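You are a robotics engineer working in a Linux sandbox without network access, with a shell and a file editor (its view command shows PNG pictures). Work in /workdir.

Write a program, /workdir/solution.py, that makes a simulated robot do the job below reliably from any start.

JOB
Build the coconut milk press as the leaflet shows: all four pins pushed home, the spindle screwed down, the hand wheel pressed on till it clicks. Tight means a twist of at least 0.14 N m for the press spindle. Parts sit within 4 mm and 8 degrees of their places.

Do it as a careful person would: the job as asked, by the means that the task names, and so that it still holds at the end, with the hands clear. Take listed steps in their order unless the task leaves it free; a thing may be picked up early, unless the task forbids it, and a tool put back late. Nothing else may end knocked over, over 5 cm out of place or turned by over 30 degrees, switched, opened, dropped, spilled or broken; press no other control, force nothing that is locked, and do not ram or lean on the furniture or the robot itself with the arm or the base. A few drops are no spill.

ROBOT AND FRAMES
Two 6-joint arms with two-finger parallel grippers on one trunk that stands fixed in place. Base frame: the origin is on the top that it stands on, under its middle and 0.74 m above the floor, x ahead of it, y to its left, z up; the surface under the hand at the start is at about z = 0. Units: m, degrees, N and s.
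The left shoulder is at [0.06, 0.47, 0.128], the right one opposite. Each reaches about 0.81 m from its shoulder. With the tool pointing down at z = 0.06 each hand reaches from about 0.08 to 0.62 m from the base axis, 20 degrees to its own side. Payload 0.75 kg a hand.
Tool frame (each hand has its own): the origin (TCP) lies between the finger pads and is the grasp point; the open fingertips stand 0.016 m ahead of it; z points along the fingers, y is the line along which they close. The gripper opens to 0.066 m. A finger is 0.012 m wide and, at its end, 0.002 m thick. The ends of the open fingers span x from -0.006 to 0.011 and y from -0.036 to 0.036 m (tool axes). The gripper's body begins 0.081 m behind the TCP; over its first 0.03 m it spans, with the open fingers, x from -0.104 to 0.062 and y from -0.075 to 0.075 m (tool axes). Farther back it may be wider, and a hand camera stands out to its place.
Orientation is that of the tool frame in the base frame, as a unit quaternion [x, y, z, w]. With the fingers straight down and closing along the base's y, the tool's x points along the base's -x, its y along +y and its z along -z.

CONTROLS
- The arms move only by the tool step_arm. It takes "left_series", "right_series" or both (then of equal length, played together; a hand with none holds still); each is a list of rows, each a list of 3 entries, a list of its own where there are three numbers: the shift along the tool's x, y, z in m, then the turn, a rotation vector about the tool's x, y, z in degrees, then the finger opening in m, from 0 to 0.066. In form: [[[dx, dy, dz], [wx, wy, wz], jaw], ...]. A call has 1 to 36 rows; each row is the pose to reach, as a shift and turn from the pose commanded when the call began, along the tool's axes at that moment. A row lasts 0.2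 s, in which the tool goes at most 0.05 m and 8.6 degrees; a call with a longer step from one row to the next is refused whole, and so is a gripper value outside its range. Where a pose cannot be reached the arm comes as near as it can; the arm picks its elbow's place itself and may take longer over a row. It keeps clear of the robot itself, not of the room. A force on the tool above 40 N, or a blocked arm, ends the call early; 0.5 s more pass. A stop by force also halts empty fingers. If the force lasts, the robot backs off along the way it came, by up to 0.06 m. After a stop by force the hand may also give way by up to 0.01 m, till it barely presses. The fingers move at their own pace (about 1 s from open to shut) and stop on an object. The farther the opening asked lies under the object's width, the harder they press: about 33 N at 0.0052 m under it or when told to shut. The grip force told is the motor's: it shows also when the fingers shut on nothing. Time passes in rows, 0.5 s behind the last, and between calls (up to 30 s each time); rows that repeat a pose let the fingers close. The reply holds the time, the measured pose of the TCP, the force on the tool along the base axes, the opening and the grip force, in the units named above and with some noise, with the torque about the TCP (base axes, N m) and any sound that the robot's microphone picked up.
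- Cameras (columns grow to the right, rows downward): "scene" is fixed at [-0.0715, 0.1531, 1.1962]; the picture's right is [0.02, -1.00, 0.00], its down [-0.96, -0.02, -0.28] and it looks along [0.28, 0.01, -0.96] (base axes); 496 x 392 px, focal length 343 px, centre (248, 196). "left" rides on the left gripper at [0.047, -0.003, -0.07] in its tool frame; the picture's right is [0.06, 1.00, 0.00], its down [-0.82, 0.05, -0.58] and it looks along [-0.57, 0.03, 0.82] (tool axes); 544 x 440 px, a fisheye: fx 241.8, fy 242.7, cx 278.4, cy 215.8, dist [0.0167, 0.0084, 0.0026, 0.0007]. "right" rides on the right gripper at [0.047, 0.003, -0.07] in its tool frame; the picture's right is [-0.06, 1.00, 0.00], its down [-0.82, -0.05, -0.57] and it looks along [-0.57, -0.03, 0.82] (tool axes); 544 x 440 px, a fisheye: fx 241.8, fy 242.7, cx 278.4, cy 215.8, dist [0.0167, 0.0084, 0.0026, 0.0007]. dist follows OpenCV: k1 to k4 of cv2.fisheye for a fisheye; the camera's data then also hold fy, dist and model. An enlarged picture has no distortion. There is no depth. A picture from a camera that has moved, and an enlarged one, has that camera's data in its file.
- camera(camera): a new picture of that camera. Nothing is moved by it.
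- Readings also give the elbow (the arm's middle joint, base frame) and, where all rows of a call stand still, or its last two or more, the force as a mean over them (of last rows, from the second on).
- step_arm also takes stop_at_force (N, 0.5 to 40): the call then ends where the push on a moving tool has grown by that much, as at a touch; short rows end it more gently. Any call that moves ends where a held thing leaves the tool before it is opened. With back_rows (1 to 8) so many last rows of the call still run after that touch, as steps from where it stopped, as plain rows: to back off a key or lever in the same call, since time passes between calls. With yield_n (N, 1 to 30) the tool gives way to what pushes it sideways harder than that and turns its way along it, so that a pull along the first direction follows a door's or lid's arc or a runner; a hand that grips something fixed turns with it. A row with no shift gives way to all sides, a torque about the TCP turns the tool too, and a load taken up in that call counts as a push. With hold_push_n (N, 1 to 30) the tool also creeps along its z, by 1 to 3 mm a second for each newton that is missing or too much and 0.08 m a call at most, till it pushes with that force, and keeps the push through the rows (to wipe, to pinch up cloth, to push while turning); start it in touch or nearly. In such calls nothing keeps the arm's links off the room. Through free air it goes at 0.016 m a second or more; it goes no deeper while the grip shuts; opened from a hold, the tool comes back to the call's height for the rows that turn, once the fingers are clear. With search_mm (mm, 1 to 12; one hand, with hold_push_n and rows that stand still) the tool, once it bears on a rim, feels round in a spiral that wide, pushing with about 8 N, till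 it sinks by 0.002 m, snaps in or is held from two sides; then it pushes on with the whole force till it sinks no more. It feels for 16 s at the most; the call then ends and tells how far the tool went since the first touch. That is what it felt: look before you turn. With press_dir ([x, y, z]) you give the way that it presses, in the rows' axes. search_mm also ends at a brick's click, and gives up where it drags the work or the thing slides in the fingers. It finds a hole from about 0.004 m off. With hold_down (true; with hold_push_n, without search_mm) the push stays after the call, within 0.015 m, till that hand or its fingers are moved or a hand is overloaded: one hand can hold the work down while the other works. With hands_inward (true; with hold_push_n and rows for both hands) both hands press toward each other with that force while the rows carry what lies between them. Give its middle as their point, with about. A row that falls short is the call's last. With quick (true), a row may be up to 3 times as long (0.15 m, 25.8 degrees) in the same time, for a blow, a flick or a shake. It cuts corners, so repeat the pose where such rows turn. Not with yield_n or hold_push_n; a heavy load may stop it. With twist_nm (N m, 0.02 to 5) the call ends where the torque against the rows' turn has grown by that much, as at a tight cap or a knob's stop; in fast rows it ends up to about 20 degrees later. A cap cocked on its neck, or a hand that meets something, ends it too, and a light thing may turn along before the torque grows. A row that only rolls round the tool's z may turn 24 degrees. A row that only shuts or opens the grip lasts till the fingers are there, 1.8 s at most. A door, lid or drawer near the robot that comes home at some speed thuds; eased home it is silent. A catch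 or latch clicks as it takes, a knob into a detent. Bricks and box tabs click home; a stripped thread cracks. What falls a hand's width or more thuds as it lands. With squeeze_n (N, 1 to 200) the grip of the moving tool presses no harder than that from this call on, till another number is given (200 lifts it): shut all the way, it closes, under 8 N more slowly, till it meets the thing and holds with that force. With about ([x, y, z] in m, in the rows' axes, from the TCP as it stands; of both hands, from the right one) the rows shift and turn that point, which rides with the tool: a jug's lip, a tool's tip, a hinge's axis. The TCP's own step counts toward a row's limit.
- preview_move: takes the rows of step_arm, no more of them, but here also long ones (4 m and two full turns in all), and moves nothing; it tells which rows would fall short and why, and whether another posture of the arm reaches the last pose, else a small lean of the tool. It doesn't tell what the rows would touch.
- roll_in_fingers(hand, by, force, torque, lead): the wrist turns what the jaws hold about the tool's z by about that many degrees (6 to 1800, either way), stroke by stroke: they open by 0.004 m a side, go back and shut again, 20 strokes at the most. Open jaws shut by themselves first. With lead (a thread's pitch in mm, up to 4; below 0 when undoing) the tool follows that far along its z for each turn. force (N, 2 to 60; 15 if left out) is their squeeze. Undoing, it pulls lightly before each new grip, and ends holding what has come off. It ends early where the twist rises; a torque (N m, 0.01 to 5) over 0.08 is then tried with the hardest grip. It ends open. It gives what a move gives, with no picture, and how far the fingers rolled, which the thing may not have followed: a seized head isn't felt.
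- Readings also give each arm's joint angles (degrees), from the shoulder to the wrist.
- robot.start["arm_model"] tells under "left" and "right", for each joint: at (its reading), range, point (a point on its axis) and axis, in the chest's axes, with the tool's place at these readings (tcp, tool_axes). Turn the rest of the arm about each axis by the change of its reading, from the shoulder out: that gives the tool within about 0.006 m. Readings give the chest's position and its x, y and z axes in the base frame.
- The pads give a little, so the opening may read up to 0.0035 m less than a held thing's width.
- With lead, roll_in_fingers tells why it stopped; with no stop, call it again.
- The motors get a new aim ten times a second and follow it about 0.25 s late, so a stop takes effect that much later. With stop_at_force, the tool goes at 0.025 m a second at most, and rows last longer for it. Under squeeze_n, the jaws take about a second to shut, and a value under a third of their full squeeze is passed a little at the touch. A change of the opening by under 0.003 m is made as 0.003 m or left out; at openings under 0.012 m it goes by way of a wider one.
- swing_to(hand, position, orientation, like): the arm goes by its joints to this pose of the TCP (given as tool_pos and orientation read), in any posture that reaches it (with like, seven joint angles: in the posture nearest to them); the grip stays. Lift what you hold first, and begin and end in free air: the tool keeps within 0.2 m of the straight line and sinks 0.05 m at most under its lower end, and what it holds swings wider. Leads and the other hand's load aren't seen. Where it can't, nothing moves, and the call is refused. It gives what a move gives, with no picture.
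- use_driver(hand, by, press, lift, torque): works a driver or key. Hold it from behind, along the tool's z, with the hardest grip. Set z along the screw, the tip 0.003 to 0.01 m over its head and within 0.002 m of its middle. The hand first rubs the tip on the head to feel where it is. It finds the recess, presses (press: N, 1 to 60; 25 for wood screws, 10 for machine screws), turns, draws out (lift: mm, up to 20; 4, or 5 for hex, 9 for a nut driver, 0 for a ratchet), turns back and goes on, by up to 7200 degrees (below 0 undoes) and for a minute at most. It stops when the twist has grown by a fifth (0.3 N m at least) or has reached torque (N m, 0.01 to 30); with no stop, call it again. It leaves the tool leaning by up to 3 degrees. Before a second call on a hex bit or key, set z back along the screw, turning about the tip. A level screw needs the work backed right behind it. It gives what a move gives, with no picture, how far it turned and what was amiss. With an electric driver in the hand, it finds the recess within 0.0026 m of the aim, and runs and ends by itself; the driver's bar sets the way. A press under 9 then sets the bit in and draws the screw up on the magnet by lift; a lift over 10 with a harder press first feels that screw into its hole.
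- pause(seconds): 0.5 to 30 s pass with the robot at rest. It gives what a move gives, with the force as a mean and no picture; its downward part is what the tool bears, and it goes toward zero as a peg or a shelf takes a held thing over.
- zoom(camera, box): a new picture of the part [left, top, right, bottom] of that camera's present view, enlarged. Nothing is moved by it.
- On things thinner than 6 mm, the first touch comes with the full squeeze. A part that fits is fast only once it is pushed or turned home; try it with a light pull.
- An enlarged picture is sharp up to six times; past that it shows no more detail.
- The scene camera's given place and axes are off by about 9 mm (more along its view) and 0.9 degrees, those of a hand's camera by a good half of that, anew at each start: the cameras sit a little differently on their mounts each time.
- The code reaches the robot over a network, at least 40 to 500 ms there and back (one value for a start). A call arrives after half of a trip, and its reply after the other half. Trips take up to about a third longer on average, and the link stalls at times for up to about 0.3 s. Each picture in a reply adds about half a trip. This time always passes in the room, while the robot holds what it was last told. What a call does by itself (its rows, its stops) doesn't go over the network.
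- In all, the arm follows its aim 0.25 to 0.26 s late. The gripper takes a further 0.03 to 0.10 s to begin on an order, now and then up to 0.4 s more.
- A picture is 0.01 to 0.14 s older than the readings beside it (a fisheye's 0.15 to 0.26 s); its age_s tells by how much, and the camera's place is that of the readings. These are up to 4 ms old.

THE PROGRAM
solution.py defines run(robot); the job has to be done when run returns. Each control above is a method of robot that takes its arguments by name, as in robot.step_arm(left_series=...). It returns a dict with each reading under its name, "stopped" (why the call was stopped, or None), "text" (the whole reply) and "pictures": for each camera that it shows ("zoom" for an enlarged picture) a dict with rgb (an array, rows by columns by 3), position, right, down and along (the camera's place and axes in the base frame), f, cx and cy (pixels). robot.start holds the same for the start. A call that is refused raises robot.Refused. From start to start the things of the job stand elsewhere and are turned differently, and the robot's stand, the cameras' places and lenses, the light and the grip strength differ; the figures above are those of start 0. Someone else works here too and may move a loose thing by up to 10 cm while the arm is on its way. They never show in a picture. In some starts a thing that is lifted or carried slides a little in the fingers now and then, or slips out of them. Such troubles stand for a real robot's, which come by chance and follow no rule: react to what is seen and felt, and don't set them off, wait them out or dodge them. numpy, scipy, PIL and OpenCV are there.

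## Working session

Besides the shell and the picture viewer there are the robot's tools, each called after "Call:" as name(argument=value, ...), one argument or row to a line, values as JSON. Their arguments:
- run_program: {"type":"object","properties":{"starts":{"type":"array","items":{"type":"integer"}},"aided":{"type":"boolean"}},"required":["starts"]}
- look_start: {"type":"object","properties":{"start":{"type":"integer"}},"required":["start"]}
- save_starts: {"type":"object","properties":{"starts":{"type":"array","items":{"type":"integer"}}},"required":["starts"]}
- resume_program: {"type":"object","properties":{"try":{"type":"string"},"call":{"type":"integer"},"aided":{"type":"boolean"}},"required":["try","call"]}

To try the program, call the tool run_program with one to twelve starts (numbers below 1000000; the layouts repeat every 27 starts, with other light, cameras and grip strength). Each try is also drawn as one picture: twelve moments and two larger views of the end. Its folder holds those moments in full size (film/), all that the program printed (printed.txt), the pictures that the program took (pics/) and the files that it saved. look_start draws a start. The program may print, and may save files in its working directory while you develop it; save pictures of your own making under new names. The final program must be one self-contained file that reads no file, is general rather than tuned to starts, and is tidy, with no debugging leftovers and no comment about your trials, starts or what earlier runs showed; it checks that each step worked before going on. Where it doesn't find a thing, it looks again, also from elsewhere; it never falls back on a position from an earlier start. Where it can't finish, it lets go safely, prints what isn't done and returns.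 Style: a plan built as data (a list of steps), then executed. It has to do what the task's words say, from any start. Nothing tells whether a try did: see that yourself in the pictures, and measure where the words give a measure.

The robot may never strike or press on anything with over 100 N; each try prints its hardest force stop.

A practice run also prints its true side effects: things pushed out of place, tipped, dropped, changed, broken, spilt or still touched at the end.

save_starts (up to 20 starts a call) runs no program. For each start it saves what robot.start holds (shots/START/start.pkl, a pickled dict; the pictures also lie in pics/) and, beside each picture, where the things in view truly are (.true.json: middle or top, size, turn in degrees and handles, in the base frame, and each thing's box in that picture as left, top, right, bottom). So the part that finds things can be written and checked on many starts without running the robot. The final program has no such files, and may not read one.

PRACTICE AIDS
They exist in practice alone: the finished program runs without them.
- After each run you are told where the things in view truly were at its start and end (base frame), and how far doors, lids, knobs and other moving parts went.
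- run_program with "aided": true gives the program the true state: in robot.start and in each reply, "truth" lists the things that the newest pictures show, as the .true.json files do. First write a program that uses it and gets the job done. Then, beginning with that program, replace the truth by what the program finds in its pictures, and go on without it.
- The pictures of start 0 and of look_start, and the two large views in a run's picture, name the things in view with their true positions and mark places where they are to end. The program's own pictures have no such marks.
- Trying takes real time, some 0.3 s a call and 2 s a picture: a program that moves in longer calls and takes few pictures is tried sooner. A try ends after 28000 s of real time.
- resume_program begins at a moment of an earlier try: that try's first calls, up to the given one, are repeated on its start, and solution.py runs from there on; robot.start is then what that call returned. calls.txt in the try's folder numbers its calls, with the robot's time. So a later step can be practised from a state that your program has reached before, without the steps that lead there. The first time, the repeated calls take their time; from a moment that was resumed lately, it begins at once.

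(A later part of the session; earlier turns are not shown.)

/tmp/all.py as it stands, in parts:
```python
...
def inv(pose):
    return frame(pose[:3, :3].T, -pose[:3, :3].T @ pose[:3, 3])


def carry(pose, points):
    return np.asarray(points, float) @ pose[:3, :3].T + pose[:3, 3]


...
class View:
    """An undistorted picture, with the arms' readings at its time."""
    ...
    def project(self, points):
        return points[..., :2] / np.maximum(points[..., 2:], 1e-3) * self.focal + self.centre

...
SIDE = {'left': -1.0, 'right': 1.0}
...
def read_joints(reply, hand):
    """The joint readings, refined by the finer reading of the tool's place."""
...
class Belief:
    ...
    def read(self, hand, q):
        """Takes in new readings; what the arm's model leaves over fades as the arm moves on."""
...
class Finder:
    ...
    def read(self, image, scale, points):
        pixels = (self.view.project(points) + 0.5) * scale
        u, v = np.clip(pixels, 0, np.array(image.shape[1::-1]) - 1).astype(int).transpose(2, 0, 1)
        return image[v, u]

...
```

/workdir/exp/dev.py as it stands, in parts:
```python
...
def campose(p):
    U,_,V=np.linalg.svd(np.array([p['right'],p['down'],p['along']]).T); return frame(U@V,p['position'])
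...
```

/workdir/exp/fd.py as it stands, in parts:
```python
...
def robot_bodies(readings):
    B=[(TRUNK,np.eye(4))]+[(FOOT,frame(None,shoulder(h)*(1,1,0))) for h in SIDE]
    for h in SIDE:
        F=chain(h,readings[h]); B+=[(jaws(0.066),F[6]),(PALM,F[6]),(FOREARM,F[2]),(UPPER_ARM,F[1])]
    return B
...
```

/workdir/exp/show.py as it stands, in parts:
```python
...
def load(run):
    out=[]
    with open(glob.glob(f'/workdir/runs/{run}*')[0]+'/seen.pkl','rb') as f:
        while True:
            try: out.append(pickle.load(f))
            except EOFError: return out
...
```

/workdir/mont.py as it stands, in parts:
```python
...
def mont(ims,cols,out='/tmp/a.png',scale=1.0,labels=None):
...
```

```bash
cd /workdir; cat src/k_fit.py; cat exp/r1.py exp/devlog.py
```

```text
# ---------------------------------------------------------------- taking a part and putting it in its place

SEARCH = [(0, 0), (0, 0), (0.8, 0), (-0.4, 0.7), (-0.4, -0.7), (-1.2, 0), (0.6, 1), (0.6, -1)]


def moved(pose, vector):
    return frame(None, vector) @ pose


class Seat:
    """A place for a part: `pose` in the frame of `host`; lengths in mm.

    The hand takes the part `depth` far in along `way`, with `play` to either side and its point `lead` first.
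    The last `press` of the way to its place are pushed with the fingertips.
    """

    def __init__(self, host, pose, depth, play, way=-EZ, lead=0.0, press=0.0, force=4.0):
        self.host, self.offset, self.heading, self.force = host, pose, np.array(way), force
        self.depth, self.play, self.lead, self.press = depth * MM, play * MM, lead * MM, press * MM

    def way(self, bench):
        return bench.pose(self.host)[:3, :3] @ self.heading

    def home(self, bench):
        return bench.pose(self.host) @ self.offset

    def pose(self, bench):
        return moved(self.home(bench), -self.press * self.way(bench))


class Hop:
    def __init__(self, hand, grasp, seat, like, cost):
        self.hand, self.grasp, self.seat, self.like, self.cost = hand, grasp, seat, like, cost


def own_doubt(kind, millimetres, degrees):
    """A doubt in the part's own axes that leaves a round part's turn about its axis alone."""
    return doubt(millimetres, np.array([degrees, degrees, 0.01 if kind.round else degrees]))


def standoffs(kind, grasps):
    """How far behind each grasp the hand has to be to be clear of the part."""
    backs = np.array([0.035, 0.05, 0.065, 0.08, 0.1])
    poses = grasps[:, None] @ np.array([shift(z=-back) for back in backs])
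    room = Obstacles([(kind.shape, np.eye(4))], floor=-1.0).room(poses, hand_balls(kind.jaw))
    return backs[np.minimum((room < 0.012).sum(1), len(backs) - 1)]


class Fitter:
    def __init__(self, bench):
        self.bench, self.belief = bench, bench.belief

    # ---- choosing grasps

    def grasp_costs(self, hand, name, poses, grasps, rise):
        """The cost of each grasp (columns) of the part at each of the poses (rows)."""
        kind = self.bench.things[name]
        obstacles, balls = self.bench.obstacles(hand, [name], False), hand_balls(kind.jaw)
        tools = poses[:, None] @ grasps
        cost = awkwardness(hand, tools, obstacles, balls)
        i, j = np.nonzero(np.isfinite(cost))
        if len(i):
            behind = tools[i, j].copy()
            behind[:, :3, 3] -= behind[:, :3, 2] * standoffs(kind, grasps)[j, None]
            for there in (behind, (behind + tools[i, j]) / 2, frame(None, rise) @ tools[i, j]):
                cost[i, j] += 0.2 * awkwardness(hand, there, obstacles, balls)
        return cost

    def free_spots(self, name):
        """Resting poses of the part on free parts of the bench."""
        kind, obstacles = self.bench.things[name], self.bench.obstacles('left', [name], False)
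        obstacles.floor = -1.0
        rest = min(kind.rests, key=lambda rest: abs(abs(rest[2, 2]) - abs(self.bench.pose(name)[2, 2])))
        yaws = [0] if kind.round and abs(rest[2, 2]) > 0.9 else range(0, 360, 45)
        poses = np.array([shift(x, y) @ turn(EZ, yaw) @ rest for x in np.arange(0.1, 0.5, 0.03)
                          for y in np.arange(-0.25, 0.6, 0.03) for yaw in yaws])
        room = obstacles.room(poses, kind.skin)
        poses = poses[room > 0.015]
        middle = np.abs(poses[:, 1, 3] - (self.bench.pose(name)[1, 3] + 0.1) / 4) + 0.5 * np.abs(poses[:, 0, 3] - 0.25)
        return poses[np.argsort(middle + DICE.uniform(0, 0.15, len(poses)))[:90]]

    def next_hop(self, name, seat, hands=tuple(SIDE)):
        """The first move of the easiest way into the seat, directly or by a free spot on the bench."""
        kind, bench = self.bench.things[name], self.bench
        likes = seat.pose(bench) @ kind.turns
        starts, ends, hops, spin = {}, {}, [], kind.levelling(bench.pose(name))
        for hand in SIDE:
            starts[hand] = self.grasp_costs(hand, name, (bench.pose(name) @ spin)[None], kind.grasps, self.way_out(name))[0]
            into = self.grasp_costs(hand, name, likes[:1] if kind.round else likes, kind.grasps,
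                                    -seat.way(bench) * (seat.depth + 0.025))
            if kind.round:
                into = np.array([into[0, kind.turned[k]] for k in range(len(likes))])
            ends[hand] = 1.5 * into + (0 if hand in hands else np.inf)
            total = starts[hand] + ends[hand]
            like, grasp = np.unravel_index(total.argmin(), total.shape)
            hops.append(Hop(hand, spin @ kind.grasps[grasp], seat, kind.turns[like] @ inv(spin), total[like, grasp]))
        if min(hop.cost for hop in hops) > 5.0:
            spots = self.free_spots(name)
            onward = np.full(len(spots), np.inf)
            for hand in SIDE:
                best = ends[hand].min(0)
                useful = [i for i in np.argsort(best)[:120] if np.isfinite(best[i])]
                if useful and len(spots):
                    costs = self.grasp_costs(hand, name, spots, kind.grasps[useful], 0.04 * EZ) + best[useful]
                    onward = np.minimum(onward, costs.min(1))
            for hand in SIDE:
                useful = [i for i in np.argsort(starts[hand])[:80] if np.isfinite(starts[hand][i])]
                if useful and len(spots):
                    total = (self.grasp_costs(hand, name, spots, kind.grasps[useful], 0.04 * EZ) + starts[hand][useful]
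                             + onward[:, None] + 3.0)
                    spot, grasp = np.unravel_index(total.argmin(), total.shape)
                    hops.append(Hop(hand, spin @ kind.grasps[useful[grasp]], Seat(None, spots[spot], 3, 4), inv(spin), total[spot, grasp]))
        hop = min(hops, key=lambda hop: hop.cost)
        log('hops', name, [(h.hand[0], h.seat.host, round(float(h.cost), 1)) for h in hops], 'tilt %.0f' % angle(hop.grasp[:3, 2], -EZ))  # dev
        if not np.isfinite(hop.cost):
            raise Trouble('no grasp brings the %s to its place' % name)
        return hop

    def way_out(self, name):
        return 0.045 * EZ

    # ---- taking

    def pick(self, name, hop):
        bench, hand = self.bench, hop.hand
        arm, kind = bench.arms[hand], bench.things[name]
        back = shift(z=-standoffs(kind, hop.grasp[None])[0])
        bench.park(OTHER[hand])
        arm.jaw = OPEN
        bench.go(hand, arm.solve(bench.pose(name) @ hop.grasp @ back))
        if not bench.inspect(hand, name):
            raise Trouble('the %s is not where it was' % name)
        arm.jaw = kind.jaw
        arm.line(bench.pose(name) @ hop.grasp @ back)
        arm.line(bench.pose(name) @ hop.grasp @ shift(z=-0.024))
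        bench.inspect(hand, name)
        grasp = bench.pose(name) @ hop.grasp
        arm.settle(grasp @ shift(z=-0.022), PAD, 1.0 * MM, 3)
        arm.line(grasp, 0.008)
        arm.settle(grasp, PAD, 0.8 * MM, 3)
        log('at grasp', six(inv(grasp) @ arm.pose))  # dev
        arm.grip(0.0)
        log('gripped', arm.width, bench.link.reply[hand + '_grasp_force'])  # dev
        self.belief.hang(name, hand)
        arm.line(moved(arm.pose, self.way_out(name)), 0.01)
        self.look_in_hand(name, hand, 1.2, 2.5)
        log('in hand', six(hop.grasp @ self.belief.value[name]), arm.width, 'origin', self.belief.value[name][:3, 3] / MM, 'axis', self.belief.value[name][:3, 2] * 100)  # dev

    # ---- putting

    def seated_tool(self, name, hop):
        """The tool's pose when the part, as it is held now, is in its seat."""
        kind, held = self.bench.things[name], self.belief.value[name]
        goal = hop.seat.pose(self.bench) @ hop.like
        if kind.round:
            goal = kind.nearest(goal, goal @ hop.grasp @ held)
        return goal @ inv(held)

    def slide(self, name, millimetres, degrees):
        """The covariance of a held part's shift between the pads and its turn about them."""
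        link = adjoint(inv(self.belief.value[name]) @ frame(None, PAD))
        link[5] *= not self.bench.things[name].round
        return link @ doubt(millimetres * np.array([1, 0.6, 1]), degrees) @ link.T

    def look_in_hand(self, name, hand, millimetres=0.3, degrees=0.5):
        self.belief.loosen(name, self.slide(name, millimetres, degrees))
        width = self.bench.things[name].width
        if not max(0.3 * width, width - 0.006) < self.bench.arms[hand].width < width + 0.006:
            raise Trouble('the %s is not in the hand' % name)
        self.bench.inspect(hand, name, self.slide(name, 4, 5))

    def put(self, name, hop):
        bench, hand, seat = self.bench, hop.hand, hop.seat
        arm, kind, way = bench.arms[hand], bench.things[name], seat.way(bench)
        bench.go(hand, arm.solve(moved(self.seated_tool(name, hop), -way * (seat.depth + 0.025))))
        self.look_in_hand(name, hand)
        if seat.host:
            bench.inspect(hand, seat.host)
        across = np.linalg.svd(way[None])[2][1:]
        for aside in SEARCH:
            if self.enter(name, hop, seat.play * np.array(aside) @ across) and self.lower(name, hop):
                return self.let_go(name, hand)
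        raise Trouble('the %s does not go in' % name)

    def lead(self, name, hop):
        """The point of the part that enters first, in the tool frame."""
        return carry(self.belief.value[name], inv(hop.like)[:3] @ np.r_[0, 0, hop.seat.lead, 1])

    def depth_left(self, name, hop):
        lead = self.lead(name, hop)
        off = carry(self.seated_tool(name, hop), lead) - carry(self.bench.pose(hop.hand), lead)
        log('     off', -off / MM, self.bench.link.reply[hop.hand + '_wrist_force'])  # dev
        return off @ hop.seat.way(self.bench)

    def enter(self, name, hop, aside):
        """Lines the part up before the seat's mouth and feels it in; tells whether it went in."""
        arm, seat, way = self.bench.arms[hop.hand], hop.seat, hop.seat.way(self.bench)
        arm.line(moved(self.seated_tool(name, hop), -way * (seat.depth + 0.007)), 0.008)
        self.look_in_hand(name, hop.hand, 0.2, 0.3)
        if seat.host:
            self.bench.inspect(hop.hand, seat.host)
        mouth, lead = moved(self.seated_tool(name, hop), aside - way * seat.depth), self.lead(name, hop)
        n = arm.settle(moved(mouth, -way * 0.002), lead, max(0.3 * seat.play, 0.45 * MM))
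        log('hover', n, aside / MM)  # dev
        self.depth_left(name, hop)  # dev
        for _ in range(4):
            arm.nudge(moved(mouth, way * min(0.004, seat.depth)), lead)
            if self.depth_left(name, hop) < seat.depth - min(0.003, seat.depth - 0.002):
                self.look_in_hand(name, hop.hand, 0.3, 1.0)
                return self.depth_left(name, hop) < seat.depth - min(0.0025, seat.depth - 0.002)
        return False

    def lower(self, name, hop):
        """Takes the part the rest of the way; tells whether it got there."""
        arm, seat, way = self.bench.arms[hop.hand], hop.seat, hop.seat.way(self.bench)
        left, stuck = self.depth_left(name, hop), 0
        while left > MM and stuck < (4 if left > 0.002 else 1):
            step = min(0.012, left + 0.001)
            goal = moved(self.seated_tool(name, hop), -way * (left - step))
            if stuck > 1:
                arm.stir(moved(goal, -way * step), way, 0.6 * stuck * MM, seat.force)
            else:
                arm.line(goal, 0.004, np.r_[way * stuck * seat.force / 2, 0, 0, 0])
            before, left = left, self.depth_left(name, hop)
            stuck = stuck + 1 if before - left < 0.3 * step else 0
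        return left < 0.0025

    def let_go(self, name, hand):
        arm, kind = self.bench.arms[hand], self.bench.things[name]
        arm.relax()
        back = standoffs(kind, inv(self.belief.value[name])[None])[0]
        self.belief.hang(name, None)
        self.belief.loosen(name, own_doubt(kind, 1.0, 1.5))
        arm.grip(kind.jaw)
        arm.line(arm.pose @ shift(z=-back), 0.012)

    def fit(self, name, seat, hands=tuple(SIDE)):
        """Brings the part into the seat."""
        for attempt in range(3):
            hop = self.next_hop(name, seat, hands)
            self.pick(name, hop)
            self.put(name, hop)
            self.bench.arms[hop.hand].grip(OPEN)
            self.bench.inspect(hop.hand, name, own_doubt(self.bench.things[name], 3, 5))
            log('placed', name, six(inv(hop.seat.pose(self.bench) @ hop.like) @ self.bench.pose(name)))  # dev
            if hop.seat is seat:
                return

    # ---- pressing

    def pusher(self, name, start, end, way):
        """The hand, its turn and the point of its shut fingertips that push best from start to end."""
        count, best = 1500, (np.inf, None, None, None)
        turns = (hinge(True, DICE.uniform(-110, 110, count)) @ hinge(False, -DICE.uniform(0, 80, count)) @ DOWN
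                 @ hinge(True, DICE.uniform(-180, 180, count)))
        ahead = way @ turns[:, :3, :3]
        turns, ahead = turns[ahead[:, 2] > 0.5], ahead[ahead[:, 2] > 0.5]
        tips = np.c_[np.clip(25 * ahead[:, 0], -5, 7), np.zeros(len(ahead)), np.full(len(ahead), 17)] * MM
        turns[:, :3, 3] = -np.einsum('nij,nj->ni', turns[:, :3, :3], tips)
        for hand in SIDE:
            obstacles = self.bench.obstacles(hand, [name], False)
            cost = 3 * (1 - ahead[:, 2]) + 4 * ahead[:, 1] ** 2
            for point, share in ((start - 0.025 * way, 0.3), (start, 0.3), (end, 0.5)):
                cost = cost + share * awkwardness(hand, moved(turns, point), obstacles, hand_balls(0.0), 3 * MM)
            i = cost.argmin()
            best = min(best, (cost[i], hand, turns[i], tips[i]), key=lambda option: option[0])
        if best[1] is None:
            raise Trouble('no hand reaches the %s to press it' % name)
        log('pusher', best[0], best[1], way @ best[2][:3, :3])  # dev
        return best[1:]

    def press(self, name, seat, face):
        """Pushes a part home by a point on it."""
        bench, way = self.bench, seat.way(self.bench)
        hand, turned, tip = self.pusher(name, carry(bench.pose(name), face), carry(seat.home(bench), face), way)
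        arm = bench.arms[hand]
        bench.park(OTHER[hand])
        arm.jaw = 0.0
        bench.go(hand, arm.solve(moved(turned, carry(bench.pose(name), face) - 0.025 * way)))
        bench.inspect(hand, seat.host)
        bench.inspect(hand, name)
        start, end = carry(bench.pose(name), face), carry(seat.home(bench), face)
        arm.line(moved(turned, start - 0.004 * way), 0.008)
        arm.settle(moved(turned, start - 0.003 * way), tip, 0.8 * MM, 3)
        force, left = 0.0, (end - carry(arm.pose, tip)) @ way
        while force <= 30:
            step = np.clip(left, 0.001, 0.008)
            arm.line(moved(turned, end - way * (left - step)), 0.004, np.r_[way * force, np.cross(turned[:3, :3] @ tip, way * force)])
            before, left = left, (end - carry(arm.pose, tip)) @ way
            log('  press', force, (carry(arm.pose, tip) - end) / MM, bench.link.reply[hand + '_wrist_force'])  # dev
            force += 5 * (before - left < 0.5 * step or left < 0.001)
        arm.line(moved(turned, end - 0.02 * way), 0.008)
        self.belief.put(name, self.bench.things[name].nearest(seat.home(bench), bench.pose(name)), bench.belief.spread(seat.host) * 0 + own_doubt(bench.things[name], 3, 2))
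        bench.inspect(hand, seat.host)
        bench.inspect(hand, name, own_doubt(bench.things[name], np.array([1, 1, 12]), 2))
        log('pressed', name, (bench.pose(name)[:3, 3] - seat.home(bench)[:3, 3]) / MM)  # dev


def seat_at(x, y, z): return shift(x*MM,y*MM,z*MM)
FLOOR_Z=46.3+6.8
STEPS=[('cup',Seat('base',seat_at(CUP_X,0,PLATE),5.3,1.4)),
 ('pan',Seat('base',seat_at(0,0,46.3),5,1.4)),
 ('disc',Seat('base',seat_at(0,0,FLOOR_Z),15.2,2)),
 ('sleeve',Seat('disc',seat_at(0,0,5),6,2)),
 ('plunger',Seat('sleeve',seat_at(0,0,6),52,1.5)),
 ('upright0',Seat('base',seat_at(0,-POST_Y,16.1),30,1.8)),
 ('upright1',Seat('base',seat_at(0,POST_Y,16.1),30,1.8)),
 ('beam',Seat('base',seat_at(0,0,158.1),30,1.8))]
STEPS+=[('pin%d'%k,Seat('base',seat_at(-45,y,z)@turn(EY,90),24,1.8,EX,76.5,32.5,8)) for k,(y,z) in enumerate([(-90,31.2),(90,31.2),(-90,173.1),(90,173.1)])]
def run(robot):
    robot=Counted(robot)
    bench,tag=resumed(robot)
    if bench is None:
        bench=Bench(robot); bench.floor=0.19
        for hand in SIDE: bench.park(hand)
        for y in (70,160):
            for x in (70,170,270): robot.zoom(camera='scene',box=[x,y,x+165,y+130])
        robot.camera(camera='scene'); truth=robot.truth
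        H=[t for t in robot.start['truth']+truth if t['name']=='steel spindle']
        dy=H[0]['centre'][1]+0.545 if H else 0
        bench.note('base',KINDS['base'],shift(0.39,0.083+dy,0),FIXED_DOUBT)
        bench.calibrate(); bench.floor=0.0
        log('base',six(bench.pose('base')))
        n={}
        for k,P in true_poses(truth):
            name=k+str(n.get(k,0)) if k in('upright','pin') else k; n[k]=n.get(k,0)+1
            bench.note(name,KINDS[k],P,doubt(np.array([6,6,0.3]),np.array([0.1,0.1,3]),inv(P)))
        if 'holder' not in n: bench.note('holder',KINDS['holder'],shift(0.42,0.355+dy),FIXED_DOUBT)
        for name in list(bench.things): bench.inspect('scene',name)
        checkpoint(bench,'cal'); tag='cal'
    fitter=Fitter(bench)
    if 'rest' not in bench.things:
        mid=sum(bench.pose('pin%d'%k)[:3,3] for k in range(4))/4
        bench.note('rest',KINDS['rest'],shift(mid[0],mid[1])@turn(EZ,heading(bench.pose('pin0')[:3,2])),doubt(np.array([3,3,0.3]),np.array([.1,.1,2])))
        bench.inspect('scene','rest')
    names=['cal']+[n for n,_ in STEPS]
    for name,seat in STEPS[names.index(tag):]:
        fitter.fit(name,seat); truth_vs(bench,name)
        if seat.press:
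            checkpoint(bench,name+'in'); fitter.press(name,seat,np.zeros(3)); truth_vs(bench,name)
        checkpoint(bench,name)


import pickle, os, time
np.set_printoptions(suppress=True,linewidth=170,precision=1)
def six(M): return np.r_[M[:3,3]*1000,np.degrees(rotvec(M))].round(1)
LOGF=[None]; CALLS=[0]; SEEN=[]
def log(*a):
    if LOGF[0] is None: LOGF[0]=open('log.txt','w')
    LOGF[0].write('%d '%CALLS[0]+' '.join(map(str,a))+'\n'); LOGF[0].flush()
def seen(bench,view,name,shape,others,hidden,m,good,jolted):
    cam=bench.pose((view.camera,'camera')); k=len(SEEN); SEEN.append(0)
    log('   see#%d'%k,view.camera,name,'q%.2f w%d s%.1f'%(m.quality,m.weight,m.surprise),six(inv(bench.pose(name))@m.pose),('' if good else 'BAD')+('JOLT' if jolted else ''))
    with open('seen.pkl','ab') as f:
        pickle.dump(dict(k=k,name=name,camera=view.camera,jpg=cv2.imencode('.jpg',view.rgb,[1,96])[1],f=view.focal,c=view.centre,cam=cam,prior=bench.pose(name),cov=bench.belief.spread(name,(view.camera,'camera')),found=m.pose,q=m.quality,widths=view.widths,
            things={n:(kd.name,bench.pose(n)) for n,kd in bench.things.items()},tools={h:bench.pose(h) for h in SIDE},joints={h:bench.belief.wrist(h)[0] for h in SIDE}),f)
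class Counted:
    def __init__(s,robot): s.r=robot; s.start=robot.start; s.Refused=robot.Refused; s.truth=None
    def __getattr__(s,n):
        def f(**k):
            CALLS[0]+=1; r=getattr(s.r,n)(**k)
            if r.get('truth'): s.truth=r['truth']
            snd=[l for l in r.get('text','').split('\n') if any(w in l for w in('sound','heard','click','thud','crack'))]
            if snd: log('SOUND',snd)
            open('texts.txt','a').write('#%d %s\n%s\n'%(CALLS[0],n,r.get('text','')))
            return r
        return f
TRUE={'steel cup':('cup',0),'spouted drip pan':('pan',90),'drain disc':('disc',0),'perforated sleeve':('sleeve',0),'wooden plunger':('plunger',0),'pine upright':('upright',-90),'cross beam':('beam',90),'cross pin':('pin',90),'press spindle':('spindle',90),'hand wheel':('wheel',30),'upright holder':('holder',90),'pin rest':('rest',90)}
def true_poses(things):
    out=[]
    for t in things:
        if t['name'] not in TRUE: continue
        k,dy=TRUE[t['name']]; K=KINDS[k]; P=shift(*t['centre'][:2])@turn(EZ,t['yaw']+dy)
        if k=='pin': P=P@shift(-0.038,0,0.014)@turn(EY,90)
        elif k=='upright' and t['tilt']>45: P=P@turn(EZ,90)@K.rests[1 if t['foot_top_z'][1]<0.028 else 2]
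        else: P=P@K.rests[0]
        out.append((k,P))
    return out
def register():
    import sys,types
    m=sys.modules['devmod']=types.ModuleType('devmod')
    for n,c in list(globals().items()):
        if isinstance(c,type) and c.__module__ in (__name__,'devmod'): c.__module__='devmod'; setattr(m,n,c)
def checkpoint(bench,tag):
    register()
    robot=bench.link.robot; bench.link.robot=None
    extra={k:getattr(bench,k) for k in ()}
    things=bench.things; bench.things={n:k.name for n,k in things.items()}
    pickle.dump((bench,CALLS[0]),open('cp_%s.pkl'%tag,'wb'))
    bench.things=things; bench.link.robot=robot
    log('CHECKPOINT',tag,'call',CALLS[0],'clock',bench.link.reply.get('clock'),'cpu %.0f'%time.process_time())
def resumed(robot):
    if 'pictures' in robot.start and 'scene' in robot.start['pictures'] and robot.start['clock']<1: return None,None
    path=open('/workdir/exp/resume.txt').read().strip()
    register(); bench,CALLS[0]=pickle.load(open(path,'rb'))
    bench.things={n:KINDS[k] for n,k in bench.things.items()}; bench.link.robot=robot
    return bench,path.split('cp_')[1][:-4]
def truth_vs(bench,name):
    T=[P for k,P in true_poses(bench.link.robot.truth or []) if k==bench.things[name].name]
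    raw=[t for t in bench.link.robot.truth or [] if TRUE.get(t['name'],(0,))[0]==bench.things[name].name]
    if raw:
        t=min(raw,key=lambda t:norm(np.array(t['centre'])-carry(bench.pose(name),bench.things[name].shape.middle)))
        log('TRUTH',name,t['centre'],t['yaw'],t['tilt'],t['foot_top_z'],'belief',(carry(bench.pose(name),bench.things[name].shape.middle)*1000).round(1))
```

```bash
cd /workdir; for f in r3 r5 r7 s1 fd dev; do echo "#### $f"; cat exp/$f.py; done; cat lg.sh odd.sh; ls runs | tail -15
```

```text
#### r3


def seat_at(x, y, z): return shift(x*MM,y*MM,z*MM)
def run(robot):
    robot=Counted(robot)
    bench,tag=resumed(robot)
    fitter=Fitter(bench); name='spindle'
    P=shift(0.591,0.291)@turn(EZ,-149.5)@KINDS[name].rests[0]
    bench.note(name,KINDS[name],P,doubt(np.array([6,6,0.3]),np.array([0.1,0.1,8]),inv(P)))
    bench.park('left')
    bench.inspect('scene',name); bench.inspect('scene','beam',doubt(3,2))
    seat=Seat('beam',seat_at(0,0,31.9-5),5,1.5)
    for attempt in range(3):
        hop=fitter.next_hop(name,seat)
        fitter.pick(name,hop)
        if hop.seat is seat: break
        fitter.put(name,hop)
        bench.arms[hop.hand].grip(OPEN)
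        bench.inspect(hop.hand, name, own_doubt(bench.things[name], 3, 5))
    hand=hop.hand; arm=bench.arms[hand]; way=seat.way(bench)
    bench.go(hand, arm.solve(moved(fitter.seated_tool(name, hop), -way * (seat.depth + 0.025))))
    fitter.look_in_hand(name, hand); bench.inspect(hand, seat.host)
    log('enter',fitter.enter(name,hop,np.zeros(3)))
    bench.hop=hop
    checkpoint(bench,'entered')
    for k in range(6):
        left=fitter.depth_left(name,hop)
        arm.line(moved(fitter.seated_tool(name,hop),-way*(left-0.004)),0.004,np.r_[way*k,0,0,0])
    fitter.depth_left(name,hop)
    fitter.look_in_hand(name, hand); bench.inspect(hand, seat.host)
    fitter.depth_left(name,hop)
    log('q',arm.q)
    checkpoint(bench,'down')
#### r5


def tr(bench,*names):
    bench.picture('scene','beam')
    for t in bench.link.robot.truth:
        if t['name'] in names: log('   TRUE',t['name'],t['centre'],t['yaw'],t['tilt'],t['foot_top_z'])
def run(robot):
    robot=Counted(robot)
    bench,tag=resumed(robot)
    fitter=Fitter(bench); name='spindle'; hand='left'; arm=bench.arms[hand]
    P=bench.pose(name); x,y,z=P[:3,3]
    home=heading(shoulder(hand)-P[:3,3])
    def tool(phi,z): return shift(x,y,z+0.068)@turn(EZ,home+phi)@turn(EY,28)@DOWN@flip@frame(None,-PAD)
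    flip=min(HALF_ROUND,key=lambda f:gap(turn(EZ,home)@DOWN@f,arm.pose)[1])
    arm.line(tool(0,z))
    for phi in range(-90,91,30): log(phi,arm.solve(tool(phi,z)))
    def arc(a,b,z0,z1,wrench=0.0,**o):
        n=int(abs(b-a)/6.5)+2; parts=(1-np.cos(np.arange(1,n+1)/n*np.pi))/4+np.arange(1,n+1)/n/2
        arm.follow(arm.solve(np.array([tool(a+(b-a)*p,z0+(z1-z0)*p) for p in parts])),wrench,**o)
    at=0
    for k in range(16):
        arc(at,65,z,z); arm.settle(tool(65,z),PAD,0.7*MM,2)
        arm.grip(0.0); before=arm.pose
        try: arc(65,-65,z,z-0.001,np.r_[0,0,-3,0,0,0],twist_nm=0.15); at=-65
        except Trouble as e:
            at=65-gap(before,arm.pose)[1]; log('STOP',e,at)
        r=bench.link.reply
        log('stroke',k,six(inv(tool(at,z))@arm.pose),'dz %.1f'%((carry(arm.pose,PAD)[2]-carry(before,PAD)[2])/MM),r['left_wrist_torque'],r['left_wrist_force'],r['left_width'])
        if not arm.sure: arm.swing(arm.q)
        arm.relax(); arm.grip(0.042)
        tr(bench,'press spindle')
        bench.inspect(hand,'beam'); bench.inspect(hand,name,own_doubt(KINDS[name],np.array([.5,.5,2]),0.5))
        bench.belief.loosen(name,own_doubt(KINDS[name],np.array([.2,.2,1]),0.2))
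        z=bench.pose(name)[2,3]; log('z %.1f'%(z/MM))
        checkpoint(bench,'s%d'%k)
        if at>-60: break
#### r7


def seat_at(x, y, z): return shift(x*MM,y*MM,z*MM)
def tr(bench,*names):
    bench.picture('scene','beam')
    for t in bench.link.robot.truth:
        if t['name'] in names: log('   TRUE',t['name'],t['centre'],t['yaw'],t['tilt'],t['foot_top_z'])
def run(robot):
    robot=Counted(robot)
    bench,tag=resumed(robot)
    fitter=Fitter(bench); name='wheel'; arm=bench.arms['left']; hop=bench.hop
    arm.learnt*=0; arm.swing(arm.q)
    log('enter',fitter.enter(name,hop,np.zeros(3))); tr(bench,'hand wheel')
    log('lower',fitter.lower(name,hop))
    fitter.let_go(name,'left'); tr(bench,'hand wheel','cross beam')
    bench.inspect('left','beam',doubt(2,1)); bench.inspect('left','wheel',doubt(3,2))
    log('wheel',six(inv(bench.pose('spindle'))@bench.pose('wheel')))
    checkpoint(bench,'on')
    seat=Seat('spindle',seat_at(0,0,72.3),13,1.2,press=1.5)
    fitter.press(name,seat,np.array([0,0,0.030])); tr(bench,'hand wheel','cross beam','press spindle')
    hand='left'
    for name,way in (('pin1',-EX),('pin3',-EX)):
        kind=bench.things[name]; spin=kind.levelling(bench.pose(name))
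        c=fitter.grasp_costs(hand,name,(bench.pose(name)@spin)[None],kind.grasps,0.02*way)[0]; G=spin@kind.grasps[c.argmin()]; log(c.min())
        if not np.isfinite(c.min()): continue
        arm.jaw=OPEN; bench.go(hand,arm.solve(bench.pose(name)@G@shift(z=-0.04)))
        bench.inspect(hand,'base'); bench.inspect(hand,name)
        g=bench.pose(name)@G; arm.jaw=kind.jaw
        arm.line(g@shift(z=-0.02)); arm.line(g,0.008); arm.settle(g,PAD,0.8*MM,3); arm.grip(0.0); g=arm.pose
        for k in range(1,7):
            arm.line(moved(g,way*0.003*k),0.004); r=bench.link.reply
            log(name,k,(arm.pose[:3,3]-g[:3,3])/MM,r['left_wrist_force'],r['left_width'])
        tr(bench,'cross pin','cross beam')
        arm.line(g,0.004); arm.relax(); arm.grip(kind.jaw); arm.line(g@shift(z=-0.04))
#### s1


def run(robot):
    robot=Counted(robot)
    bench=Bench(robot); bench.floor=0.19
    for hand in SIDE: bench.park(hand)
    pts=np.array([(x,y,z) for x in np.arange(0,0.73,0.03) for y in np.arange(-0.5,0.8,0.03) for z in (0,0.12)])
    v=bench.eyes.panorama(pts); log('calls',CALLS[0],v.rgb.shape)
    robot.camera(camera='scene')
    pickle.dump(dict(rgb=v.rgb,f=v.focal,c=v.centre,cam=bench.eyes.pose('scene'),readings=v.readings,truth=robot.truth,t0=robot.start['truth']),open('pano.pkl','wb'))
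#### fd
exec(open('/workdir/exp/dev.py').read())
exec(open('/workdir/exp/devlog.py').read().split('def register')[0].split('TRUE=')[0].replace('np.set_print','#')+'TRUE='+open('/workdir/exp/devlog.py').read().split('def register')[0].split('TRUE=',1)[1])
def robot_bodies(readings):
    B=[(TRUNK,np.eye(4))]+[(FOOT,frame(None,shoulder(h)*(1,1,0))) for h in SIDE]
    for h in SIDE:
        F=chain(h,readings[h]); B+=[(jaws(0.066),F[6]),(PALM,F[6]),(FOREARM,F[2]),(UPPER_ARM,F[1])]
    return B
def test(path,verbose=True):
    d=pickle.load(open(path,'rb')); v=View(d['rgb'],d['f'],d['c'],'scene'); cam=d['cam']
    T=true_poses(d['truth']); F=Finder(v,cam,robot_bodies(d['readings'])); im=d['rgb'][:,:,::-1].copy(); line=''
    for name,n,nr in [('base',1,1),('leaflet',1,1),('holder',1,1),('beam',1,1),('upright',2,3),('pan',1,1),('disc',1,1),('plunger',1,1),('rest',1,1),('pin',4,1),('wheel',1,1),('sleeve',1,1),('cup',1,1),('spindle',1,1)]:
        t=time.time(); K=KINDS[name]; M=F.find(K,K.rests[:nr],3+n); took=[]
        line+='\n  %-8s %.1fs'%(name,time.time()-t)
        for m in M[:n+2]:
            mid=carry(m.pose,K.shape.middle); e=min([norm((carry(P,K.shape.middle)-mid)[:2]) for k,P in T if k==name]+[0.999])
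            ok=len(took)<n and m.quality>=K.least and all(norm(mid-o)>0.02 for o in took)
            line+=' %s%d/%d/%d@%d'%('*' if ok else '',m.score*100,m.tint*100,m.quality*100,e*1000)
            if ok: took.append(mid); draw(v,cam,K.shape,m.pose,F.bodies,im); F.cover(K.shape,m.pose,name!='rest')
    if verbose: print(path,line)
    return im
if __name__=='__main__':
    ims=[]
    for s in sys.argv[1:]:
        r=test(glob.glob(f'/workdir/runs/{s}/pano.pkl')[0])[:1100,:1400]; im=np.zeros((1100,1400,3),np.uint8); im[:r.shape[0],:r.shape[1]]=r; ims.append(im)
    mont.mont(ims,2,scale=0.55)
#### dev
import os
os.environ.setdefault('OMP_NUM_THREADS','1'); os.environ.setdefault('OPENBLAS_NUM_THREADS','1')
import glob,sys,pickle,time,json
sys.path.insert(0,'/workdir')
import mont
exec(compile(''.join(open(f).read() for f in sorted(glob.glob('/workdir/src/[a-y]_*.py'))),'/tmp/all.py','exec'))
open('/tmp/all.py','w').write(''.join(open(f).read() for f in sorted(glob.glob('/workdir/src/[a-y]_*.py'))))
np.set_printoptions(suppress=True,linewidth=170,precision=2)
def campose(p):
    U,_,V=np.linalg.svd(np.array([p['right'],p['down'],p['along']]).T); return frame(U@V,p['position'])
def mkview(p): return View(p['rgb'],p['f'],np.array([p['cx'],p['cy']])-0.5,'cam')
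def rpose(r,h): return frame(Rotation.from_quat(r[h+'_orientation']).as_matrix(),r[h+'_tool_pos'])
def draw(view,camera,shape,pose,others=(),im=None,col=(0,0,255),hidden=FINGER):
    if im is None: im=view.rgb[:,:,::-1].copy()
    o=Outline(view,camera,shape,pose,others,3.0,hidden)
    for a in o.pixels: cv2.circle(im,tuple(np.round(a*16).astype(int)),10,col,-1,cv2.LINE_AA,4)
    return im
def six(M): return np.r_[M[:3,3]*1000,np.degrees(rotvec(M))]
#!/bin/bash
# lg.sh RUN [from-pattern] [width]
sed -n "/${2:-.}/,\$p" /workdir/runs/$1*/log.txt | sed -E 's/np.float64\(([^)]*)\)/\1/g; s/ +/ /g; s/\[ /[/g' | cut -c1-${3:-170}
#!/bin/bash
awk '/^#/{c=$1;next} !/^left_|^right_|^chest|^clock|times; it|joints allow|^$/{print c,$0}' /workdir/runs/$1*/texts.txt | cut -c1-200
018_start1
019_start1
020_start1
021_start1
022_start1
023_start1
024_start1
025_start1
026_start1
027_start0
027_start10
027_start15
027_start18
027_start4
027_start7
```

View /workdir/start0/pics/000_scene.png

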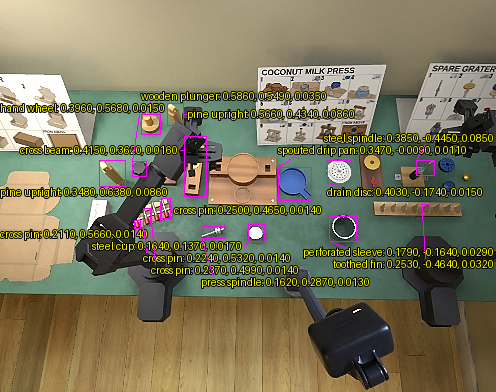

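```bash
cd /workdir; time python3 exp/fd.py 027_start0 027_start4 027_start7 027_start15 2>&1 | cut -c1-150
```

```text
/workdir/runs/027_start0/pano.pkl 
  base     3.3s *58/100/42@999 48/100/44@999 39/100/43@999
  leaflet  2.8s 68/100/16@999 66/100/15@999 62/100/16@999
  holder   3.9s *72/100/66@999 59/100/49@999 50/100/51@999
  beam     1.4s *71/100/69@29
  upright  6.2s *60/100/78@31 *58/100/78@34 49/100/43@39 55/100/34@37
  pan      5.8s *75/100/64@26 64/99/53@22 65/99/51@33
  disc     0.3s *45/100/81@27
  plunger  0.2s *90/100/59@35
  rest     3.2s *25/78/52@999 24/79/49@999 18/73/25@999
  pin      5.5s *15/60/54@721 *25/60/38@737 *16/58/52@34 *17/50/56@13 15/43/60@26 16/71/33@999
  wheel    0.8s *49/75/66@31 34/100/21@436
  sleeve   0.3s 18/84/15@312 17/87/14@825
  cup      0.2s *81/100/37@24
  spindle  12.1s *40/100/40@25 31/100/42@797 32/100/27@395
/workdir/runs/027_start4/pano.pkl 
  base     2.7s *71/100/71@999 48/100/71@999 46/100/71@999
  leaflet  3.0s 69/100/13@999 69/100/12@999 70/91/8@999
  holder   4.5s *84/100/88@999 76/100/71@999 56/100/39@999
  beam     1.7s *53/100/64@18 32/97/64@18 35/95/42@47
  upright  7.5s *52/99/73@14 *54/100/66@13 48/97/70@14 51/100/43@18
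  pan      6.3s *80/98/85@19 71/100/69@18 62/99/64@50
  disc     0.3s *87/100/76@14
  plunger  0.2s *92/100/78@24
  rest     3.2s *37/90/55@999
  pin      6.2s *49/77/69@19 *34/100/36@45 *33/54/63@17 *33/57/59@19 31/88/32@39 32/93/23@24
  wheel    0.8s *49/70/65@22 38/91/17@316 35/96/16@383
  sleeve   0.5s *36/91/69@16 31/88/17@16 25/90/17@805
  cup      0.3s *71/100/58@13 47/99/28@511
  spindle  13.2s *46/100/47@22 38/100/52@28 30/87/22@563
/workdir/runs/027_start7/pano.pkl 
  base     2.4s *58/100/74@999
  leaflet  3.6s *59/78/54@999
  holder   5.0s *72/93/73@999 74/100/61@999 46/93/51@999
  beam     1.6s *62/97/76@26 45/100/49@74
  upright  8.1s *74/100/75@33 *54/99/66@36 56/99/43@37 53/100/34@92
  pan      2.4s *25/87/82@22 20/82/78@22 19/90/66@23
  disc     0.4s 18/55/22@848 20/67/13@944 18/57/16@931
  plunger  0.2s *86/100/73@27
  rest     3.2s *27/93/38@999 26/82/25@999 26/75/28@999
  pin      5.8s *30/59/55@10 *25/75/46@375 *30/70/39@67 29/85/27@18 *26/77/33@66 27/69/33@63
  wheel    0.7s *39/78/50@34 26/72/29@454
  sleeve   0.3s 33/81/18@693 22/63/22@493 22/61/22@492
  cup      0.3s *72/100/51@24 61/100/26@440
  spindle  11.9s *49/100/49@25 36/100/28@574 35/97/22@466
/workdir/runs/027_start15/pano.pkl 
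  base     2.1s *68/100/68@999 59/100/68@999 48/100/30@999
  leaflet  2.4s 85/91/14@999 76/91/16@999 70/91/13@999
  holder   3.8s *69/90/92@999 68/100/74@999 45/97/46@999
  beam     1.2s *65/95/86@15 46/100/43@999
  upright  5.5s *34/96/45@756 *29/99/45@13 32/100/33@754 26/92/36@15
  pan      5.1s *74/100/82@19 62/100/67@27 59/98/63@3
  disc     0.4s *90/100/85@21
  plunger  0.2s *86/100/73@14
  rest     2.6s *30/84/56@999 22/74/32@999 27/76/25@999
  pin      4.6s *38/75/52@11 *33/67/42@357 *29/55/57@11 *28/95/32@46 30/100/28@45 26/94/32@46
  wheel    0.6s *69/93/75@18
  sleeve   0.3s *77/100/74@16
  cup      0.2s *81/100/47@18
  spindle  11.1s *34/99/54@504 31/95/47@524 40/100/34@19
real	3m5.555s
user	3m4.692s
sys	0m0.604s
```

View /tmp/a.png

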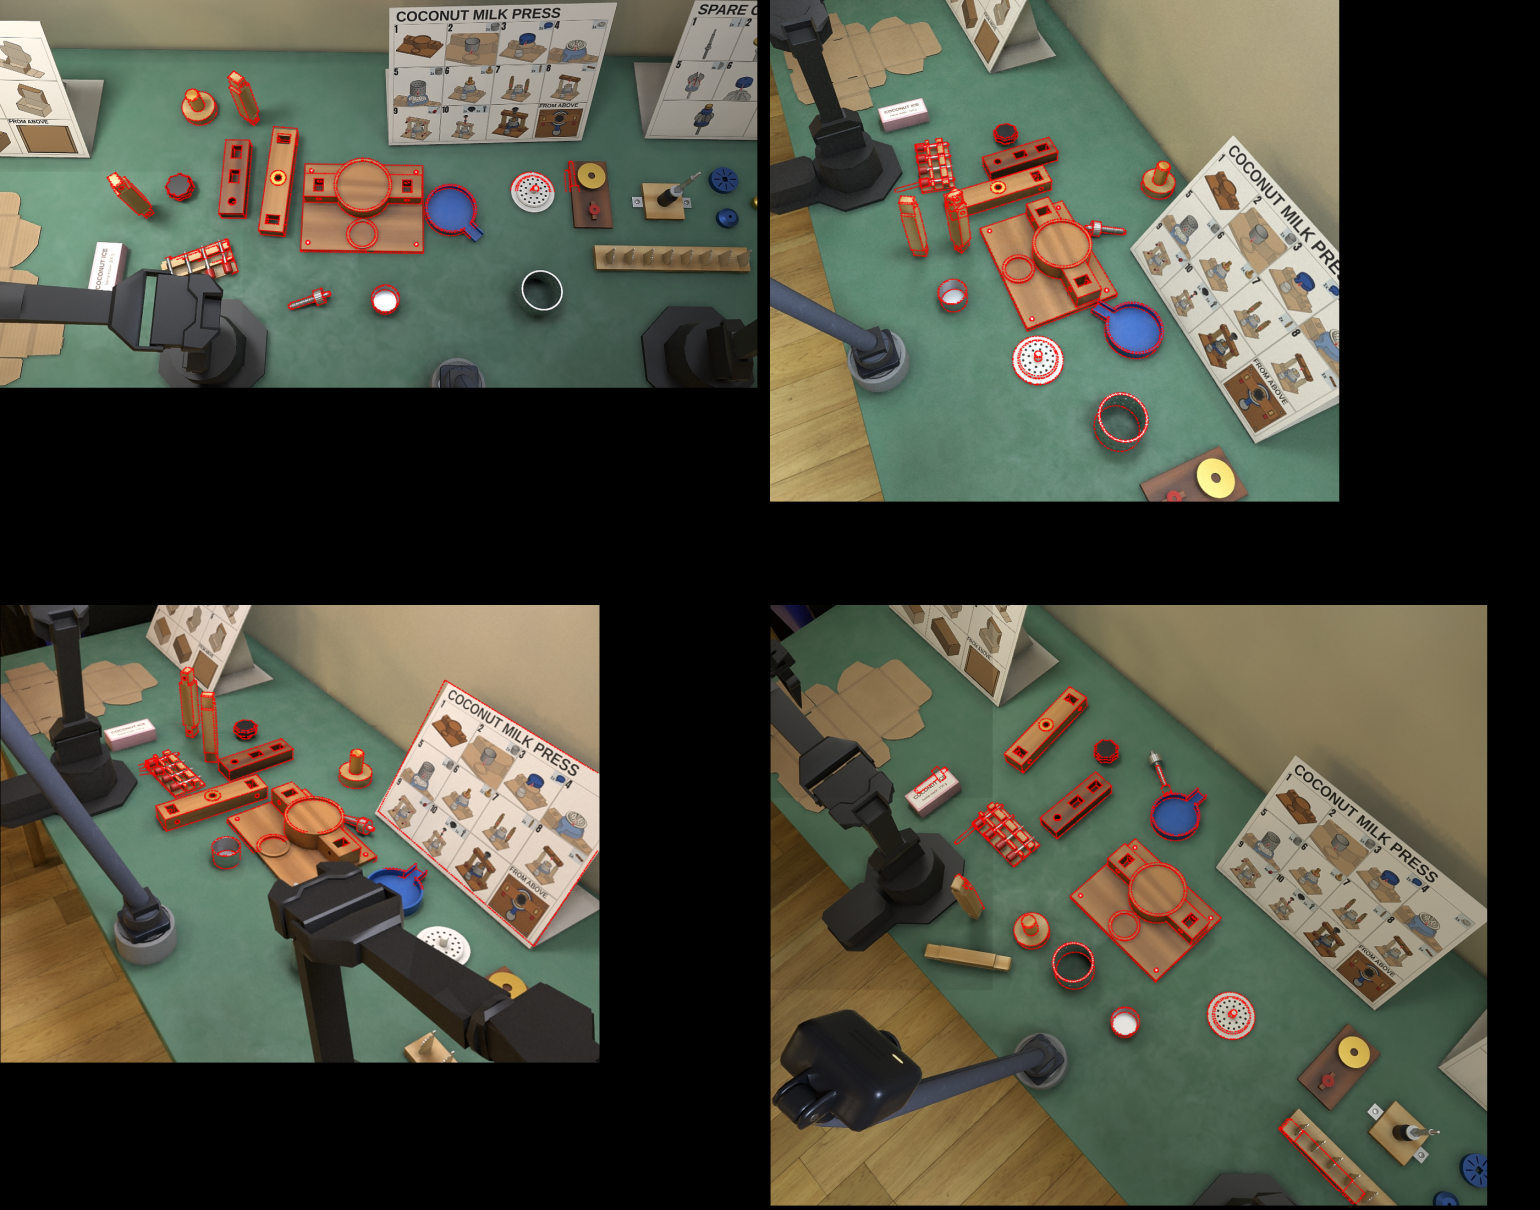

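```bash
cd /workdir; cat > exp/sil.py <<'E'
exec(open('/workdir/exp/fd.py').read().split("def test")[0])
ims=[]
for s in sys.argv[1:]:
    d=pickle.load(open(f'/workdir/shots/{s}/start.pkl','rb')); p=d['pictures']['scene']; cam=campose(p)
    k=2; im=cv2.resize(p['rgb'][:,:,::-1],None,fx=k,fy=k,interpolation=cv2.INTER_CUBIC); im=np.clip(im.astype(float)**0.7*6,0,255).astype(np.uint8)
    v=View(im,p['f']*k,np.array([p['cx'],p['cy']])*k-0.5,'scene')
    for shape,pose in robot_bodies({h:read_joints(d,h) for h in SIDE}):
        for pc in shape.pieces:
            px=v.project(carry(inv(cam)@pose,np.vstack([pc.low,pc.high])))
            cv2.polylines(im,[cv2.convexHull(px.astype(np.int32))],True,(0,0,255),1)
    cv2.putText(im,s,(10,30),0,1,(0,255,255),2); ims.append(im); print(s,cam[:3,3],d['left_tool_pos'],d['right_tool_pos'])
mont.mont(ims,2,scale=0.8)
E
python3 exp/sil.py 0 15 4 7
```

```text
0 [-0.07  0.15  1.2 ] [0.2827, 0.3089, 0.3304] [0.3957, -0.4701, 0.2043]
15 [ 0.01 -0.19  1.24] [0.2875, 0.3042, 0.341] [0.3962, -0.4697, 0.2053]
4 [ 0.08 -0.44  0.92] [0.3794, 0.4072, 0.3075] [0.2892, -0.0193, 0.2291]
7 [-0.22 -0.8   0.93] [0.3427, 0.4433, 0.3395] [0.2902, -0.0094, 0.2287]
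```

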